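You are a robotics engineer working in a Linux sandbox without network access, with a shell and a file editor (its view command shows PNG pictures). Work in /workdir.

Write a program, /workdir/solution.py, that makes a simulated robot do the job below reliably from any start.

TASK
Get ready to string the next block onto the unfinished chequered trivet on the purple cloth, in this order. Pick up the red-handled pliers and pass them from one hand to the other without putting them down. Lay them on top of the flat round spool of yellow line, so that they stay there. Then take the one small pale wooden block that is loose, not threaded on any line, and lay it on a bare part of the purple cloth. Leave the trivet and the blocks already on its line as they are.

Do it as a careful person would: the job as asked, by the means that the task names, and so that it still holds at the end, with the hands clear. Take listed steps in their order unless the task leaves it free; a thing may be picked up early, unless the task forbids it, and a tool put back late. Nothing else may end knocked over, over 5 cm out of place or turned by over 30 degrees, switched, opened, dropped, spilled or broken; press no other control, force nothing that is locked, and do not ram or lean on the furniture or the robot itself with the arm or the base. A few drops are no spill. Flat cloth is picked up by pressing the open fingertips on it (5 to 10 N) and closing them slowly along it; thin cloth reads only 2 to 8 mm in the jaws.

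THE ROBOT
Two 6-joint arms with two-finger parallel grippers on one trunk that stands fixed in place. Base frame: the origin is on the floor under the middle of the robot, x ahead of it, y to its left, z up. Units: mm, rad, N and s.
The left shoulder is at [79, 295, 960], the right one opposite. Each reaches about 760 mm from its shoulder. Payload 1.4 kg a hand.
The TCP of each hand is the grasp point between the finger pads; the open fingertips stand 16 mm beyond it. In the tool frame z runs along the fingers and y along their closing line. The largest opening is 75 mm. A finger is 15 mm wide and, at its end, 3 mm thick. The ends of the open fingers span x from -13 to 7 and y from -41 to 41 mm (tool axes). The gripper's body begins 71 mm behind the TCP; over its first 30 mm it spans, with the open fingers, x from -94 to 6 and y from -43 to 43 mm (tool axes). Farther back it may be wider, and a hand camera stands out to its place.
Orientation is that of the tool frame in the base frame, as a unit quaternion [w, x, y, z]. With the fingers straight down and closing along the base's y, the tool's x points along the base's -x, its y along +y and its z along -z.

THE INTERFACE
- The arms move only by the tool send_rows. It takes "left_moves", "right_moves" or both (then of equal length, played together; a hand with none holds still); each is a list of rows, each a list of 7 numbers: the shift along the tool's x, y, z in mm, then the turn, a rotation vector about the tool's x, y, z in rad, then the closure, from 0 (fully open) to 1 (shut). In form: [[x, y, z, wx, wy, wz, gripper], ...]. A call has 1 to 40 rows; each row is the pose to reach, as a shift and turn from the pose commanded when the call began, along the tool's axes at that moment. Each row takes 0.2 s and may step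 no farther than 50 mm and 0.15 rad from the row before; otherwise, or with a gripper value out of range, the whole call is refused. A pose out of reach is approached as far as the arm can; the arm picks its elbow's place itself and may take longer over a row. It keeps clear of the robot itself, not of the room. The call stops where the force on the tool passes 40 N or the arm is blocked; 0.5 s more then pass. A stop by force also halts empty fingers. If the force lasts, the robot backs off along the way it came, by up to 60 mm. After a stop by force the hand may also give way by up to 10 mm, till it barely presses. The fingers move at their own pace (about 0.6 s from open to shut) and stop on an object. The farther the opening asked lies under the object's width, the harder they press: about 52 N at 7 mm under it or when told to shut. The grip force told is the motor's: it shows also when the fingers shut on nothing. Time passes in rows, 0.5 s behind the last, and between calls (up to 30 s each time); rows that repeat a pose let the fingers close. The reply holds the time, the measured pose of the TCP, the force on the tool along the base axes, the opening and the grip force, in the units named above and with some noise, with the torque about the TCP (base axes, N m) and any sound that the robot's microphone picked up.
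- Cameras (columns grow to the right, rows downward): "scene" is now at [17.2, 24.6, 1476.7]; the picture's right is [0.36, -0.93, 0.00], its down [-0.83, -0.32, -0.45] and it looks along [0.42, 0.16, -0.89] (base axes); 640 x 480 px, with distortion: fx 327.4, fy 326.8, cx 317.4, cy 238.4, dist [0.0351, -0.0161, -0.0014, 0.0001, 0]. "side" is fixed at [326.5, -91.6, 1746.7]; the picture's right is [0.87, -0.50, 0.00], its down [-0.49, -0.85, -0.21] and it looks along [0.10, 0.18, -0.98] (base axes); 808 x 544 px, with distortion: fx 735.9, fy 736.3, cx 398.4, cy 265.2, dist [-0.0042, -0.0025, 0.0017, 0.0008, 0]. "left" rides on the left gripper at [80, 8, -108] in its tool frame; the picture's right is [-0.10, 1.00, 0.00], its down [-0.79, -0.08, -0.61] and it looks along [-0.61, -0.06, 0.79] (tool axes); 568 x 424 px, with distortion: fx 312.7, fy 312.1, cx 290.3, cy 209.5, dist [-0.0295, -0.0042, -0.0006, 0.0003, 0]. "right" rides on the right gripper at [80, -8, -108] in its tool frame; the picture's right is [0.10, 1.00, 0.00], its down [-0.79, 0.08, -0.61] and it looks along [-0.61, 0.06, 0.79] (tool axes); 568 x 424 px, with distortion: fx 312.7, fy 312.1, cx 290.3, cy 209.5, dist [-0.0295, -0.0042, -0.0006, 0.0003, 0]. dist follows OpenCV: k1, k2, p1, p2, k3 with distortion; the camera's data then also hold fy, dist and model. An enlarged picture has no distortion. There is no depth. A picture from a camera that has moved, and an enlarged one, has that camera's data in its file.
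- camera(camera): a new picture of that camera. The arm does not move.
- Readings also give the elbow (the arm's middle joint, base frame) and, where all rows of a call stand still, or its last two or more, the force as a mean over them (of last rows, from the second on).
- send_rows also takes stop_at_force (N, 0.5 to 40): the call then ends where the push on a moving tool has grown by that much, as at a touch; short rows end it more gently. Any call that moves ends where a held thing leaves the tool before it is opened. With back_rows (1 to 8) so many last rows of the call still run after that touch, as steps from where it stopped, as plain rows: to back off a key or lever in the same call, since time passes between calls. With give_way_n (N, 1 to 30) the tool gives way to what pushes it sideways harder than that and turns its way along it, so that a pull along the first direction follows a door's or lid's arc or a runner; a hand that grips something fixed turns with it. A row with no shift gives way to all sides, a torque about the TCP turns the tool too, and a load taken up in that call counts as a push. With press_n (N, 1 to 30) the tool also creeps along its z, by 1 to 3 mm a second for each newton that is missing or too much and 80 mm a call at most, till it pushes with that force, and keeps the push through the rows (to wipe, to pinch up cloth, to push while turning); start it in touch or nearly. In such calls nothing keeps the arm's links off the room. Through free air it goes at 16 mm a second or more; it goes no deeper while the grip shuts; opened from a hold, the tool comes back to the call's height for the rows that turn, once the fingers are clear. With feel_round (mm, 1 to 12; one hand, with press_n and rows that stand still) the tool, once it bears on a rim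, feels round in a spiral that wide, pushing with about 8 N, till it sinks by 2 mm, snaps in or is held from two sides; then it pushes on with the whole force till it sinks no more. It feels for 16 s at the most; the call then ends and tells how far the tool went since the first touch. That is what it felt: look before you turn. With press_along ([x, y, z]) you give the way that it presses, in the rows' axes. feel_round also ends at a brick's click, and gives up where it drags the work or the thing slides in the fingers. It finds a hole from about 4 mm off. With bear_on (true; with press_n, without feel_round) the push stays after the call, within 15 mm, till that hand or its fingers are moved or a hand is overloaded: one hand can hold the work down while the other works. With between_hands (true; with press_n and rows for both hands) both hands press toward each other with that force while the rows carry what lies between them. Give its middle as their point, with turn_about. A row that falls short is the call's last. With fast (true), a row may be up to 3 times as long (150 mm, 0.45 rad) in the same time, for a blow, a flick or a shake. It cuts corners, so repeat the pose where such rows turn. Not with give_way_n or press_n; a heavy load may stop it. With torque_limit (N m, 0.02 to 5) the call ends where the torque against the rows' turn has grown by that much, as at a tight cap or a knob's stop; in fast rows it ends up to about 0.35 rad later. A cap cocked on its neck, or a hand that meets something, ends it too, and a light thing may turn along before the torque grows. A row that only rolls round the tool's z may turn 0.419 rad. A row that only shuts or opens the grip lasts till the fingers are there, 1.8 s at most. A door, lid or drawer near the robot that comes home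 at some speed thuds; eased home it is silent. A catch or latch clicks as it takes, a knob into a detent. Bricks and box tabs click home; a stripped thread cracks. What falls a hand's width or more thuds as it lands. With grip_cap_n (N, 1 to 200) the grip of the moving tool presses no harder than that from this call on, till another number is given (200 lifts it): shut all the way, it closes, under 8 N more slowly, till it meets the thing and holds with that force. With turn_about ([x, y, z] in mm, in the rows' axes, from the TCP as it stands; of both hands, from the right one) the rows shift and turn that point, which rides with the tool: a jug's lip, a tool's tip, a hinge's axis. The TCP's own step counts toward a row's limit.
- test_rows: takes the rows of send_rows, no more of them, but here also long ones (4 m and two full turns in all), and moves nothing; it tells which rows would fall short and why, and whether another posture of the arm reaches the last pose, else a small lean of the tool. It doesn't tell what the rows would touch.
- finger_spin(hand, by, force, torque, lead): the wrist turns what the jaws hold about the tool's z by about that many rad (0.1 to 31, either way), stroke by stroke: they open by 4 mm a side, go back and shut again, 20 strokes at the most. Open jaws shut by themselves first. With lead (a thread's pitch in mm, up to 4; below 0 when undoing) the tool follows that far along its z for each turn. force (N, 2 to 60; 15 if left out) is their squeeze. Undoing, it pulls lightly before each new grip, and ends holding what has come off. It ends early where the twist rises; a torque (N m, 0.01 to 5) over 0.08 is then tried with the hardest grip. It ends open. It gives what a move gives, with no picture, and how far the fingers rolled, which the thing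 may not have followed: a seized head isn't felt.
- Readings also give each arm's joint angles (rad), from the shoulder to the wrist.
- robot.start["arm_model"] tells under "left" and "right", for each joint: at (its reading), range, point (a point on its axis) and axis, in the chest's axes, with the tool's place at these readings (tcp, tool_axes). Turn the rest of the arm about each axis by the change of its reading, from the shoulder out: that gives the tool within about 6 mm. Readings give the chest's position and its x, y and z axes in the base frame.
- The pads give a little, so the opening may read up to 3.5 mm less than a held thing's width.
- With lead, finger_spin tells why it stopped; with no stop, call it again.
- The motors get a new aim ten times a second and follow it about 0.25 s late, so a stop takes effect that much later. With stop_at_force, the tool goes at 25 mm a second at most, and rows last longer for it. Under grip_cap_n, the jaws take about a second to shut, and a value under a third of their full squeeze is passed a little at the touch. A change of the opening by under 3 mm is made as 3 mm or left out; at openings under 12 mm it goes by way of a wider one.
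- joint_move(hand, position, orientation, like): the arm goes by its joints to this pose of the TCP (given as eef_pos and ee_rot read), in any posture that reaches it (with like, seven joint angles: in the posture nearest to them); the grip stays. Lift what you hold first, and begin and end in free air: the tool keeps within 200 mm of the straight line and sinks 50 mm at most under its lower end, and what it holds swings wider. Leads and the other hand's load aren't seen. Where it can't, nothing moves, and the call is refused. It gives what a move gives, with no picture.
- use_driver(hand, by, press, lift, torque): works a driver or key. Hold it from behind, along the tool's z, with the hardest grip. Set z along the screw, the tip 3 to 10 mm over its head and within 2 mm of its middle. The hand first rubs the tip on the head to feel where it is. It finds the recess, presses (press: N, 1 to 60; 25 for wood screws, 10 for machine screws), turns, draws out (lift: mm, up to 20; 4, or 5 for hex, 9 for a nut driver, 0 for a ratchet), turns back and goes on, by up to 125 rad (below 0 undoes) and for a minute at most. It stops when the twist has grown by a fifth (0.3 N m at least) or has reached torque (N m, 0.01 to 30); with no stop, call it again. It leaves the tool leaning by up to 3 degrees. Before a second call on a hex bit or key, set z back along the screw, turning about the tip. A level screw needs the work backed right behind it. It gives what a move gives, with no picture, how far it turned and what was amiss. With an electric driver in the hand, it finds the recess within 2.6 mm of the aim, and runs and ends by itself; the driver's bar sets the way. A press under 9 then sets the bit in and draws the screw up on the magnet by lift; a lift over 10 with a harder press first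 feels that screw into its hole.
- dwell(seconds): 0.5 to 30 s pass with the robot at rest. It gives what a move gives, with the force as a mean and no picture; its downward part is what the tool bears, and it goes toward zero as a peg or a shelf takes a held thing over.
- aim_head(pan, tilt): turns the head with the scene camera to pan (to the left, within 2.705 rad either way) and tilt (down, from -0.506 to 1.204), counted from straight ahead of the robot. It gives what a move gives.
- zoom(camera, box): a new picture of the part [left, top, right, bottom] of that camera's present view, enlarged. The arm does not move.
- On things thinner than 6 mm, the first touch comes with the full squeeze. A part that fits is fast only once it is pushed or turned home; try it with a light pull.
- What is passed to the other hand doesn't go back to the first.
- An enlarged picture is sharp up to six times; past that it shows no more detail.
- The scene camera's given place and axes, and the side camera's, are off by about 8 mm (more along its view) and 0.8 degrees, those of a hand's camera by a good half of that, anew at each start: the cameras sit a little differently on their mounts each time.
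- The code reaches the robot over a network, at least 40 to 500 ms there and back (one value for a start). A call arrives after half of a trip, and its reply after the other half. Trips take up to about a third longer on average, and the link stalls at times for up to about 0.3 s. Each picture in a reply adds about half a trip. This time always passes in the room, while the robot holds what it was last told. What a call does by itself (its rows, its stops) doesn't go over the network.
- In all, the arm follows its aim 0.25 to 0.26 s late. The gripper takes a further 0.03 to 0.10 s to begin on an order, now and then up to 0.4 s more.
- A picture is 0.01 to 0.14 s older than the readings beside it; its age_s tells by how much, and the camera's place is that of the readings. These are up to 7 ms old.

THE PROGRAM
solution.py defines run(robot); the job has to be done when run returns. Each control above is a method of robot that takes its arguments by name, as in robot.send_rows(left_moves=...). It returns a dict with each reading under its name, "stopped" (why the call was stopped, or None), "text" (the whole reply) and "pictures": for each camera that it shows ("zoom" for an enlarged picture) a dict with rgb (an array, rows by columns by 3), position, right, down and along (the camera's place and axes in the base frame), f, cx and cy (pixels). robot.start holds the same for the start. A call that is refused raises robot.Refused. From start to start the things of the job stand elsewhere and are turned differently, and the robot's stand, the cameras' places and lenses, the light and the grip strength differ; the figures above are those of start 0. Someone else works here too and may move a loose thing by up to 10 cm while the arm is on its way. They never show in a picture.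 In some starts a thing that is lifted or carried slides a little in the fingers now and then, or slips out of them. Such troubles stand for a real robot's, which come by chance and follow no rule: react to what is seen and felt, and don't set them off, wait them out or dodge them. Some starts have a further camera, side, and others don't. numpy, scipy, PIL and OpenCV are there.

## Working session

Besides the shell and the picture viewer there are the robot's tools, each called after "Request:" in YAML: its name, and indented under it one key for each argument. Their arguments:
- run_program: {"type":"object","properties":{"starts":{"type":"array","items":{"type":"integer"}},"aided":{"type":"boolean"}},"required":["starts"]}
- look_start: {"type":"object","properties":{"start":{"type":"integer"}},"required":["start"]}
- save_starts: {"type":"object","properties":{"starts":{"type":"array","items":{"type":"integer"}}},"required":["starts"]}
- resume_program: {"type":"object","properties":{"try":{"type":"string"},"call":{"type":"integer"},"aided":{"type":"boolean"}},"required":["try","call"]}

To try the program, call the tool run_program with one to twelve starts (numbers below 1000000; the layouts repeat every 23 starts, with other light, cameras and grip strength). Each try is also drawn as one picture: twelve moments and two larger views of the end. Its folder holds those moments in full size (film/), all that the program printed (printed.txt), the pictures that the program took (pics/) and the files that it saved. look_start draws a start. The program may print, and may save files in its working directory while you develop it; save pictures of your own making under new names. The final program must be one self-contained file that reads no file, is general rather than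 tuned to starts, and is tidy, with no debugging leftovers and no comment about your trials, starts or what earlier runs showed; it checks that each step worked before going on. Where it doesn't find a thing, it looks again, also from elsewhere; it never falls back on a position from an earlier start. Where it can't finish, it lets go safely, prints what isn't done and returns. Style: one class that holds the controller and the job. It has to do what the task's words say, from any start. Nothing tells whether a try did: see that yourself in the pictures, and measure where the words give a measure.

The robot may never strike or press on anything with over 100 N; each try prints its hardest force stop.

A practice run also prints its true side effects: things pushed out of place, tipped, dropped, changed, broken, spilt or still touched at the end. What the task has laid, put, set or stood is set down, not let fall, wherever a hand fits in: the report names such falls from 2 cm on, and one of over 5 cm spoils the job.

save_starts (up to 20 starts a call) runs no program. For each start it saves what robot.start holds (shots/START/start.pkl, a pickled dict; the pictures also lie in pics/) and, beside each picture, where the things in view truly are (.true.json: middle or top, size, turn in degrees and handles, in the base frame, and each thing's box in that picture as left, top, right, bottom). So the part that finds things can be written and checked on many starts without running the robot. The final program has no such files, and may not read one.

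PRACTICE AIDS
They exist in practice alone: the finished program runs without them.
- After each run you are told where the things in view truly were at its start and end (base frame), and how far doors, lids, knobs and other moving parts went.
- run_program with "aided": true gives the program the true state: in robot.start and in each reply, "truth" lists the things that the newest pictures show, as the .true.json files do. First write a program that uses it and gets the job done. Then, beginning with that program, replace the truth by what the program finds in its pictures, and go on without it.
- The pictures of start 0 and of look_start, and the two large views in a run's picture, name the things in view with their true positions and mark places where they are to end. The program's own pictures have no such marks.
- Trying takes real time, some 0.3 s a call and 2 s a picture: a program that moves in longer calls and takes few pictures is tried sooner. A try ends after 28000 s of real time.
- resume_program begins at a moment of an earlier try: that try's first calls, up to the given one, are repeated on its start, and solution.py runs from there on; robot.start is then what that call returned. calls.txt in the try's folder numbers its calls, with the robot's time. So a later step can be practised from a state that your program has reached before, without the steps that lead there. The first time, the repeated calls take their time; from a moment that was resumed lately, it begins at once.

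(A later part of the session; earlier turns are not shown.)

```bash
cd /workdir; cat dev/parts/b_cam.py dev/parts/c_see.py
```

```text
# ---------------------------------------------------------------------------------------------- pictures

def project(picture, points):
    """Pixel places of points; those behind the camera come out far outside the picture."""
    position, axes = picture["pose"]
    local = (points - position) @ axes
    depth = np.maximum(local[..., 2], 1e-3)
    x, y = local[..., 0] / depth, local[..., 1] / depth
    k1, k2, p1, p2, k3 = picture.get("dist", np.zeros(5))
    r2 = np.minimum(x * x + y * y, 2.0)
    radial = 1 + r2 * (k1 + r2 * (k2 + r2 * k3))
    x, y = (x * radial + 2 * p1 * x * y + p2 * (r2 + 2 * x * x), y * radial + p1 * (r2 + 2 * y * y) + 2 * p2 * x * y)
    pixels = np.stack([picture["cx"] + picture["f"] * x, picture["cy"] + picture.get("fy", picture["f"]) * y], -1)
    return np.clip(pixels, -2e4, 2e4).astype(np.float32)


def sample(picture, layer, points, outside=0.0):
    """Values of a layer of the picture where it shows a 2-D array of points."""
    return cv2.remap(layer.astype(np.float32, copy=False), project(picture, points), None, cv2.INTER_LINEAR,
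                     borderValue=outside)


def blur(layer, sigma):
    return cv2.GaussianBlur(layer.astype(np.float32), (0, 0), sigma)


def grown(mask, radius):
    """A mask grown (or, below 0, shrunk) by so many cells."""
    disc = cv2.getStructuringElement(cv2.MORPH_ELLIPSE, (2 * abs(radius) + 1,) * 2)
    return (cv2.dilate if radius > 0 else cv2.erode)(mask.astype(np.uint8), disc) > 0


def reddish(rgb):
    """Where a picture has the red-brown of the table mat."""
    r, g, b = np.moveaxis(cv2.blur(rgb.astype(np.float32), (9, 9)), -1, 0)
    return (r > 1.3 * g) & (r > 1.3 * b) & (b < 1.2 * g + 3) & (r > 18)


def offset_pose(pose, offset):
    """A pose shifted by offset[:3] and turned about its own position by offset[3:]."""
    return pose[0] + offset[:3], turned(offset[3:]) @ pose[1]


def weave_offset(picture, reading, mat_yaw, guess):
    """How the hand truly stands against its reading: the offset under which the mat's weave looks regular.

    The picture's pose is that in the tool frame.  The view is laid onto the table; the phase of the weave's
    two waves must then be the same everywhere, and its drift gives the error in turn and height.
    """
    cell, size, stride = 1.5, 300, 8
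    waves = 2 * np.pi * heading(mat_yaw + np.array([0, np.pi / 2])) / WEAVE[:, None]
    mat = grown(reddish(picture["rgb"]), -2)
    brightness = np.log(picture["rgb"].sum(2) + 20.0)
    prior = np.diag(1 / np.array([6.0, 0.035, 0.035, 0.035]) ** 2)
    offset = guess.copy()
    for spacings in ((1,), (1, 3), (2, 6), (2, 6)):
        tool = offset_pose(reading, offset)
        view = dict(picture, pose=compose(tool, picture["pose"]))
        eye, along = view["pose"][0], view["pose"][1][:, 2]
        height = max(eye[2] - TABLE, 1.0)
        centre = eye[:2] + along[:2] * min(0.7 * height / max(-along[2], 1e-3), 150)
        grid = level_grid(centre - cell * size / 2, cell, (size, size), TABLE)
        depth = (grid - eye) @ along
        seen = ((sample(view, mat, grid) > 0.5) & (depth > 5) & (depth ** 2 < 4 * height * view["f"])).astype(float)
        texture = sample(view, brightness, grid)
        texture = (texture - blur(texture * seen, 5) / (blur(seen, 5) + 1e-4)) * seen
        texture = np.clip(texture / np.sqrt(blur(texture ** 2, 8) / (blur(seen, 8) + 1e-3) + 1e-5), -3, 3)
        covered = blur(seen, 7)[::stride, ::stride] > 0.6
        rays, levers = grid[::stride, ::stride] - eye, grid[::stride, ::stride] - tool[0]
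        moves = [np.broadcast_to(UP, rays.shape)] + [np.cross(axis, levers) for axis in np.eye(3)]
        slides = np.stack([move - rays * move[..., 2:] / rays[..., 2:] for move in moves], -1)
        slopes, drifts = [], []
        for wave in waves:
            phase = grid @ wave
            local = (blur(texture * np.cos(phase), 7) - 1j * blur(texture * np.sin(phase), 7))[::stride, ::stride]
            local, slope = local * covered, wave @ slides
            for n in spacings:
                for a, b in ((np.s_[n:], np.s_[:-n]), (np.s_[:, n:], np.s_[:, :-n])):
                    drift = local[a] * local[b].conj()
                    clear = np.abs(drift) > 0.003
                    slopes.append((slope[a] - slope[b])[clear])
                    drifts.append(drift[clear])
        slopes, drifts = np.concatenate(slopes), np.concatenate(drifts)
        if len(drifts) < 50:
            return guess
        strength, drifts = np.abs(drifts) / np.abs(drifts).mean(), np.angle(drifts)
        weights, scatter = strength, 0.5
        for _ in range(6):
            weighted = slopes.T * weights / (4 * scatter) ** 2
            step = np.linalg.solve(weighted @ slopes + prior, weighted @ drifts + prior @ (guess - offset)[2:])
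            misses = drifts - slopes @ step
            scatter = max(0.05, 1.5 * np.median(np.abs(misses)))
            weights = strength / (1 + (misses / (1.5 * scatter)) ** 2)
        offset[2:] += step
    return offset


def ramp(value, low, high):
    return np.clip((value - low) / (high - low), 0, 1)


def tints(rgb):
    """Hue in degrees, saturation and chroma."""
    r, g, b = np.moveaxis(blur(rgb, 0.9), -1, 0)
    top = np.maximum(r, np.maximum(g, b))
    chroma = top - np.minimum(r, np.minimum(g, b))
    return np.degrees(np.arctan2(np.sqrt(3) * (g - b), 2 * r - g - b)), chroma / (top + 6), chroma


def hue_of_mat(rgb, default):
    hue, saturation, chroma = tints(rgb)
    mat = reddish(rgb) & (saturation > 0.4) & (chroma > 20)
    return float(np.median(hue[mat])) if mat.mean() > 0.08 else default


def colour_layers(rgb, mat_hue):
    """For each stuff that matters, how much each pixel looks like it (0 to 1); hues count from the mat's."""
    hue, saturation, chroma = tints(rgb)
    hue, lit = hue - mat_hue, ramp(chroma, 5, 14)
    cloth = ramp(hue, -20, -30) * ramp(hue, -85, -70) * ramp(saturation, 0.25, 0.4) * lit
    return {"handle": ramp(hue, -3, -6) * ramp(hue, -24, -17) * ramp(saturation, 0.35, 0.52) * lit,
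            "steel": ramp(saturation, 0.45, 0.25),
            "wood": ramp(hue, 4.5, 9) * ramp(hue, 32, 24) * ramp(saturation, 0.12, 0.25) * lit,
            "line": ramp(hue, 20, 29) * ramp(hue, 70, 55) * ramp(saturation, 0.1, 0.25) * lit,
            "cloth": cloth,
            "not cloth": 1 - cloth,
            "mat": ramp(np.abs(hue), 13, 8) * ramp(saturation, 0.2, 0.35),
            "dull": -np.log(blur(rgb, 0.9).max(2) + 3 * chroma + 5) / 1.2}


def edge(layer, points, outward, radius=0.0, half_height=0.0, along=None):
    """Samples of a thing's outline: which layer it stands out in, and how its rim is rounded and how high.

    The outline runs level unless `along` tells its direction.
    """
    points = np.asarray(points, float)
    outward = np.broadcast_to(unit(np.asarray(outward, float)), points.shape)
    along = np.cross(UP, outward) if along is None else np.broadcast_to(along, points.shape)
    return layer, points, outward, along, np.broadcast_to(radius, len(points))[:, None], half_height


def straight_edges(layer, corners, spacing, **rim):
    """The outline along level corners that go anticlockwise."""
    points, outward = [], []
    for a, b in zip(corners, corners[1:]):
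        count = max(round(np.linalg.norm(b - a) / spacing), 1)
        points += [a + (b - a) * (i + 0.5) / count for i in range(count)]
        outward += [unit(np.cross(b - a, UP))] * count
    return edge(layer, points, np.array(outward), **rim)


def pliers_outline(gape):
    """Pliers, open by this angle, with x towards the nose and the origin near their balance point."""
    u = np.arange(-78, 13, 3.0)
    v, radius = (np.interp(u, HANDLE[:, 0], HANDLE[:, i]) for i in (1, 2))
    across = np.linspace(-3, 3, 6)[:, None] * [0, 1, 0]
    parts = []
    for side in (-1, 1):
        middle = np.stack([u, side * v, 0 * u], 1)
        half = [edge("handle", middle, out * np.cross(UP, np.gradient(middle, axis=0)), radius) for out in (-1, 1)]
        half += [edge("handle", HANDLE[end] * [1, side, 0] + across, [out, 0, 0], *rim)
                 for end, out, rim in ((0, -1, (2.9, 2.1)), (-1, 1, (2.3, 4.3)))]
        half.append(straight_edges("steel", (JAW * [1, -side, 1])[::side], 3.5, half_height=4.7))
        swing = turned(side * gape / 2 * UP)
        parts += [(layer, HINGE + (points - HINGE) @ swing, outward @ swing, along @ swing, *rim)
                  for layer, points, outward, along, *rim in half]
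    return parts


def block_outlines(layer):
    """The block on its broad and on its narrow side, from where its middle is when it lies flat."""
    corners = np.array([[1, 1, 0], [-1, 1, 0], [-1, -1, 0], [1, -1, 0], [1, 1, 0]])
    return [[straight_edges(layer, corners * [BLOCK[0] / 2 - 1, width / 2 - 1, 0] + (height - BLOCK[2]) / 2 * UP, 1.5,
                            radius=1, half_height=height / 2 - 1)] for width, height in (BLOCK[1:], BLOCK[:0:-1])]


def spool_outline():
    """The ring of line, from the middle of the spool's top."""
    out = heading(np.arange(48) * np.pi / 24)
    return [edge("line", 43 * out - 9 * UP, out, half_height=5.5), edge("line", 33.5 * out - 3 * UP, -out)]


def finger_outline(opening):
    """The fingertips as the hand's camera sees them (tool frame)."""
    inner = [[x, 0, z] for x, z in ((-7, 10), (-14, 2.5), (-19, -5), (-24.5, -13.5), (-30, -22), (-35, -29.5))]
    outer = [[7.2, y, z] for y, z in ((2.6, 7.5), (3.5, 2.5), (4.5, -3.5), (5.6, -9.5), (7, -15.5), (9.9, -22.5))]
    parts = ((inner, [0, -1, 0], [0.6, 0, 0.8]), (outer, [0, 1, 0], [0, -0.2, 1]),
             ([[7.5, 1.5, 10.8]] * 4, [0.8, 0, 0.6], [0, 1, 0]))
    return [edge("dull", mirror * np.add(points, [0, opening / 2, 0]), mirror * outward, along=mirror * along)
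            for mirror in np.array([[1, -1, 1], [1, 1, 1]]) for points, outward, along in parts]


def across_outline(picture, outline, poses, steps):
    """For each pose: the outline's points, their outward directions, and their layers' values so many mm outward."""
    found, top, back = [], poses[1][:, None, :, 2], np.swapaxes(poses[1], 1, 2)
    for layer, points, outward, along, radius, half_height in outline:
        points = placed(poses, points)
        normal = unit(np.cross(along @ back, points - picture["pose"][0]))
        outward = np.where(dot(normal, outward @ back)[..., None] < 0, -normal, normal)
        points = points + radius * outward + half_height * np.tanh(20 * dot(outward, top))[..., None] * top
        values = [sample(picture, picture["layers"][layer], points + step * outward, np.nan) for step in steps]
        found.append((points, outward, np.stack(values, -1)))
    return [np.concatenate(parts, 1) for parts in zip(*found)]


def outline_match(picture, outline, poses, margin):
    """For each pose and point, how much more the stuff shows just inside the outline than outside; NaN if hidden."""
    return across_outline(picture, outline, poses, (-margin, margin))[2] @ [1, -1]


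def edge_misses(picture, outline, pose, reach):
    """The outline's points, outward directions, how far outward the picture's edge lies, and how clear it is."""
    points, outward, values = (a[0] for a in across_outline(picture, outline, (pose[0][None], pose[1][None]),
                                                            np.linspace(-reach, reach, 15)))
    values = np.where(np.isfinite(values.sum(1, keepdims=True)), values, 0)
    inside, outside = values[:, :2].mean(1), values[:, -2:].mean(1)
    share = (values.mean(1) - outside) / np.maximum(inside - outside, 0.1)
    return points, outward, reach * (2 * np.clip(share, 0, 1) - 1), ramp(inside - outside, 0.25, 0.7)


def fit_outline(picture, outline, guess, spread, margin=3.0, unseen=0.0):
    """Fits an outline to a picture near a guessed pose: a coarse search, then least squares on the edges.

    spread holds how far the guess may be off: shifts along and turns about the thing's own axes; unseen is what
    a point out of view counts for.  Gives the pose, how well the part of the outline that is in view matches
    (0 to 1), and the share that is in view.
    """
    def poses(steps):
        return compose(guess, ((steps * spread)[..., :3], turned((steps * spread)[..., 3:])))

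    def cost(steps):
        match = np.nan_to_num(outline_match(picture, outline, poses(steps), margin), nan=unseen)
        return 0.01 * dot(steps, steps) - match.mean(1)

    best = minimise(cost, np.zeros(6), 1.0, rounds=8)[0]
    for reach in margin * np.array([1.5, 1.5, 1.2, 1, 0.8, 0.8]):
        position, axes = poses(best)
        points, outward, misses, clear = edge_misses(picture, outline, (position, axes), reach)
        slopes = np.hstack([outward @ guess[1], np.cross(points - position, outward) @ guess[1]]) * spread
        slopes = np.hstack([slopes, np.ones((len(slopes), 1))])     # blur may swell or shrink the whole outline
        step = np.zeros(7)
        for _ in range(4):
            weighted = slopes.T * clear / (1 + ((misses - slopes @ step) / (0.25 * reach)) ** 2)
            step = np.linalg.solve(weighted @ slopes + np.eye(7), weighted @ misses - np.append(best, 0))
        best = best + step[:6]
    match = outline_match(picture, outline, poses(best[None]), 2.0)[0]
    seen = np.isfinite(match)
    return poses(best), match[seen].sum() / max(seen.sum(), 1), seen.mean()


def find_outline(picture, outline, anchors, height, where):
    """Finds a lying thing anywhere that the map layer `where` allows; gives what fit_outline gives.

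    anchors are points of the thing that show its first layer: they are tried on the spots where that stands out.
    """
    grid = MAP_GRID + (height - TABLE) * UP
    layer = np.nan_to_num(sample(picture, picture["layers"][outline[0][0]], grid))
    shown = (blur(layer, 3 / MAP_CELL) - blur(layer, 14 / MAP_CELL)) * where
    spots = []
    while len(spots) < 40 and shown.max() > 0.15:
        row, column = np.unravel_index(shown.argmax(), MAP_SHAPE)
        spots.append(grid[row, column])
        cv2.circle(shown, (int(column), int(row)), round(9 / MAP_CELL), 0, -1)
    if not spots:
        return None, 0.0, 0.0
    spot, anchor, yaw = grid_of(range(len(spots)), range(len(anchors)), np.radians(np.arange(0, 360, 10)))
    axes = turned(yaw[:, None] * UP)
    positions = np.array(spots)[spot] - dot(axes, np.array(anchors, float)[anchor, None])
    coarse = [(layer, *(values[::2] for values in rim), half_height) for layer, *rim, half_height in outline]
    scores = np.nan_to_num(outline_match(picture, coarse, (positions, axes), 4.0)).mean(1)
    fits = []
    for _ in range(3):
        i = scores.argmax()
        if scores[i] > -1:
            fits.append(fit_outline(picture, outline, (positions[i], axes[i]), [6, 6, 0, 0, 0, 0.17]))
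        scores[np.linalg.norm(positions - positions[i], axis=1) < 15] = -1
    return max(fits, key=merit)


def merit(fit):
    return fit[1] * np.sqrt(fit[2])


def best_fit(fits, enough):
    """The best of some fits; those behind one that matches well enough are not made."""
    made = []
    for fit in fits:
        made.append(fit)
        if fit[1] > enough and fit[2] > 0.25:
            break
    return max(made, key=merit)


def prism(sections, half_height):
    """Points that span a thing of these half widths along its x; the first and the last are its ends."""
    points = [(x, side * y, z) for x, y in sections for side in (-1, 1) for z in (-half_height, half_height)]
    return np.array([(sections[0][0], 0, 0)] + points + [(sections[-1][0], 0, 0)], float)


# For each thing: its outlines, the height of its origin, where its colour shows, what spans it,
# the least match that counts as seeing it, and how much of it must be in view to judge.
OUTLINES = {"pliers": [pliers_outline(gape) for gape in GAPES], "spool": [spool_outline()],
            "block": block_outlines("wood") + block_outlines("not cloth")}
ORIGIN_HEIGHT = {"pliers": PLIERS_HALF_HEIGHT, "spool": SPOOL_HEIGHT, "block": BLOCK[2] / 2}
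ANCHORS = {"pliers": [(0, 16, 0), (0, -16, 0), (-35, 20, 0), (-35, -20, 0)], "spool": [(38, 0, 0)], "block": [(0, 0, 0)]}
HULLS = {"pliers": prism([(-85, 27), (-35, 28), (10, 24), (55, 13), (87, 7)], PLIERS_HALF_HEIGHT),
         "spool": SPOOL_RADIUS * heading(np.arange(24) * np.pi / 12),
         "block": prism([(-BLOCK[0] / 2, BLOCK[1] / 2), (BLOCK[0] / 2, BLOCK[1] / 2)], BLOCK[2] / 2)}
LEAST_MATCH = {"pliers": 0.45, "spool": 0.33, "block": 0.64}
LEAST_SHARE = {"pliers": 0.25, "spool": 0.2, "block": 0.5}
WEIGHTS = {"pliers": 2.5, "block": 0.0}
SLANTS = {"pliers": 0.1, "block": 0.2}
BALANCE = {"pliers": np.array([8.0, 0, 0]), "block": np.zeros(3)}


def span_of(held):
    """Points that span what a hand holds, in the tool frame."""
    return placed(held[1], HULLS[held[0]]) if held else np.zeros((0, 3))


def pieces_of(held):
    """What a hand holds, as convex pieces in the tool frame."""
    if held[0] != "pliers":
        return [span_of(held)]
    knots = [[(u, side * (v + y), z) for y, z in ((-r, 0), (r, 0), (0, -r), (0, r))] for side in (-1, 1) for u, v, r in HANDLE]
    pieces = [a + b for a, b in zip(knots, knots[1:]) if a[0][0] < b[0][0]]
    return [placed(held[1], np.array(piece)) for piece in pieces + [prism([(15, 19), (87, 9)], 5)]]


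def find_thing(picture, name, where, support=TABLE):
    """The pose of a thing that lies on something of this height, or None."""
    fit = best_fit((find_outline(picture, outline, ANCHORS[name], support + ORIGIN_HEIGHT[name], where)
                    for outline in OUTLINES[name]), LEAST_MATCH[name] + 0.18)
    return fit[0] if merit(fit) > LEAST_MATCH[name] else None


def fit_held_pliers(picture, guess, spread, pivot):
    """Fits of pliers that are in the air, the best first.

    Where the guess matches badly, they are also tried nearer and farther, slid, and swung about a pivot.
    """
    outline, unseen = OUTLINES["pliers"][0], 0.65
    fits = [fit_outline(picture, outline, guess, spread, unseen=unseen)]
    if fits[0][1] < 0.95:
        sight = unit(guess[0] - picture["pose"][0])
        guesses = [(guess[0] + depth * sight, guess[1]) for depth in (-16, 16)]
        for slide, swing in zip(*grid_of([-22, 0, 22], [-0.3, 0, 0.3])):
            axes = turned([0, swing, 0])
            guesses.append(compose(guess, (pivot - axes @ (pivot + [slide, 0, 0]), axes)))
        fits += [fit_outline(picture, outline, other, [12, spread[1], 12, 0.1, 0.15, 0.1], unseen=unseen)
                 for other in guesses]
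    return sorted(fits, key=lambda fit: (unseen - fit[1]) * fit[2] - 0.025 * (fit is fits[0]))


def pads_on(pose):
    """Where the pads are in the frame of a thing whose pose in the tool frame is given."""
    return placed(inverse(pose), PADS[None])[0]


def gape_of(picture, pose):
    """How far open pliers at this pose look."""
    poses = pose[0][None], pose[1][None]
    return GAPES[np.argmax([np.nansum(outline_match(picture, outline, poses, 3.0)) for outline in OUTLINES["pliers"]])]


def share_in_view(picture, name, pose):
    return np.isfinite(outline_match(picture, OUTLINES[name][0], (pose[0][None], pose[1][None]), 2.0)).mean()


def seems_there(picture, name, pose):
    """Whether a thing seems to be in its place, however unclear its edges are."""
    if name == "spool":
        disc = pose[0] + np.array([0.2, 0.4, 0.6])[:, None, None] * HULLS[name]
        mat = sample(picture, picture["layers"]["mat"], disc, np.nan)
        return np.nansum(mat) <= 0.4 * np.isfinite(mat).sum()
    inside = across_outline(picture, OUTLINES[name][0], (pose[0][None], pose[1][None]), [-3.0])[2]
    return np.nansum(inside) > {"pliers": 0.7, "block": 0.35}[name] * np.isfinite(inside).sum()


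def track_thing(picture, name, expected, leeway):
    """The pose of a thing that lies about where expected, or None."""
    spread = [leeway, leeway, 0, 0, 0, {"pliers": 0.1, "spool": 0, "block": 0.2}[name]]
    pose, match, share = best_fit((fit_outline(picture, outline, expected, spread) for outline in OUTLINES[name]), 0.86)
    return pose if match > 0.5 and share > 0.5 * LEAST_SHARE[name] else None


def track_cloth(picture, bare, expected):
    """Where a picture shows the expected spot of the cloth, by laying the map's bare cloth over it; or None."""
    reach, search = 60, 24
    grid = level_grid(expected[0][:2] - MAP_CELL * (reach + search), MAP_CELL, (2 * (reach + search) + 1,) * 2,
                      expected[0][2])
    purple = sample(picture, picture["layers"]["cloth"], grid, np.nan)[search:-search, search:-search]
    scores = cv2.matchTemplate(on_map(bare, grid).astype(np.float32), np.nan_to_num(2 * purple - 1), cv2.TM_CCORR)
    if scores.max() < max(0.35 * np.nansum(purple), 300):
        return None
    row, column = np.unravel_index(scores.argmax(), scores.shape)
    return expected[0] - MAP_CELL * np.array([column - search, row - search, 0]), expected[1]


def covered(shape, pieces):
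    """A mask of the convex hulls of these sets of pixels."""
    mask = np.zeros(shape, np.uint8)
    for pixels in pieces:
        cv2.fillConvexPoly(mask, cv2.convexHull(pixels.astype(np.int32)), 1)
    return mask > 0


def footprint(name, pose):
    return covered(MAP_SHAPE, [cells(placed(pose, HULLS[name]))])


def masked(picture, mask):
    """A picture whose layers are unknown under a mask."""
    return dict(picture, layers={name: np.where(mask, np.float32(np.nan), layer)
                                 for name, layer in picture["layers"].items()})


def hidden(picture, pieces):
    """A picture whose layers are unknown behind these convex pieces."""
    return masked(picture, grown(covered(picture["rgb"].shape[:2], [project(picture, piece) for piece in pieces]), 3))


def gripper_pieces(opening):
    """What a hand's camera sees of its own gripper, as convex pieces in the tool frame."""
    tip = [(-8, 0, 16), (7, 0, 16), (7, 3, 16), (-8, 3, 16)]
    waist = [(-36, 0, -20), (8, 0, -20), (8, 16, -20), (-36, 10, -20)]
    root = [(-50, 0, -38), (-91, 0, -52), (-91, 10, -52), (9, 0, -55), (9, 34, -50), (9, 34, -70)]
    pieces = [(np.array(piece) + [0, opening / 2, 0]) * [1, side, 1]
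              for side in (-1, 1) for piece in (tip + waist, waist + root)]
    return pieces + [np.array([(x, y, z) for x in (-94, 8) for y in (-55, 55) for z in (-56, -85)])]


def plan_view(pictures):
    """Pictures from one place, joined into one that looks straight down and lies on the map's cells."""
    rgb = np.zeros(MAP_SHAPE + (3,), np.float32)
    for picture in pictures:
        colours = sample(picture, picture["rgb"], MAP_GRID, (np.nan,) * 3)
        rgb = np.where(np.isfinite(colours), colours, rgb)
    eye = pictures[0]["pose"][0]
    cx, cy = (eye[:2] - MAP_ORIGIN) / MAP_CELL
    return {"rgb": rgb, "pose": (eye, np.diag([1.0, 1, -1])), "f": (eye[2] - TABLE) / MAP_CELL, "cx": cx, "cy": cy}


def weave_yaw(plan, mat):
    """The direction of the mat's longer pitch, from the two peaks in the spectrum of a plan view."""
    size = 1024
    brightness = np.log(plan["rgb"].sum(2) + 20)
    texture = np.clip(brightness - blur(brightness, 5), -0.3, 0.3) * blur(grown(mat, -8), 4)
    power = blur(np.abs(np.fft.fftshift(np.fft.fft2(texture, (size, size)))) ** 2, 1.5)
    yaws = np.radians(np.arange(0, 180, 0.2))
    peaks = size / 2 + heading(yaws + [[0], [np.pi / 2]]) * size * MAP_CELL / WEAVE[:, None, None]
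    strength = cv2.remap(power, *np.moveaxis(peaks[..., :2], -1, 0).astype(np.float32), cv2.INTER_LINEAR)
    return yaws[strength.prod(0).argmax()]


def largest(mask):
    """The largest connected part of a mask."""
    _, labels, stats, _ = cv2.connectedComponentsWithStats(mask.astype(np.uint8), connectivity=4)
    return labels == 1 + stats[1:, cv2.CC_STAT_AREA].argmax() if len(stats) > 1 else mask


def filled(mask, convex=False):
    """A mask with its holes filled, or with each part's convex hull filled."""
    contours = cv2.findContours(mask.astype(np.uint8), cv2.RETR_EXTERNAL, cv2.CHAIN_APPROX_SIMPLE)[0]
    contours = [cv2.convexHull(contour) for contour in contours] if convex else contours
    return cv2.drawContours(np.zeros(mask.shape, np.uint8), contours, -1, 1, -1) > 0


def distance_from(mask):
    """For each map cell, the distance to the mask in mm."""
    return cv2.distanceTransform((~mask).astype(np.uint8), cv2.DIST_L2, 5) * MAP_CELL
```

```bash
cd /workdir; awk 'length>120{print FILENAME": "FNR": "length}' dev/parts/*.py; python - <<'E'
import ast,re
src=open('/workdir/dev/job.py').read()
t=ast.parse(src)
names=[]
for n in t.body:
    if isinstance(n,ast.FunctionDef): names.append(n.name)
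    elif isinstance(n,ast.Assign):
        for tg in n.targets:
            for x in ast.walk(tg):
                if isinstance(x,ast.Name): names.append(x.id)
    elif isinstance(n,ast.ClassDef):
        for m in n.body:
            if isinstance(m,ast.FunctionDef): names.append(m.name)
for nm in names:
    c=len(re.findall(r'\b'+nm+r'\b',src))
    if c<2: print('unused',nm)
E
python -m pyflakes dev/job.py 2>&1 | head
```

```text
dev/parts/a_geom.py: 42: 121
dev/parts/c_see.py: 210: 121
dev/parts/c_see.py: 230: 127
dev/parts/d_motion.py: 89: 124
dev/parts/d_motion.py: 99: 125
dev/parts/d_motion.py: 250: 121
dev/parts/d_motion.py: 336: 131
dev/parts/e_plan.py: 19: 123
dev/parts/e_plan.py: 63: 123
dev/parts/e_plan.py: 86: 125
dev/parts/e_plan.py: 100: 128
dev/parts/e_plan.py: 122: 124
dev/parts/e_plan.py: 127: 124
dev/parts/e_plan.py: 131: 123
dev/parts/e_plan.py: 139: 128
dev/parts/e_plan.py: 143: 124
dev/parts/f_job.py: 42: 122
dev/parts/f_job.py: 43: 127
unused __init__
unused run
python3.13: No module named pyflakes
```

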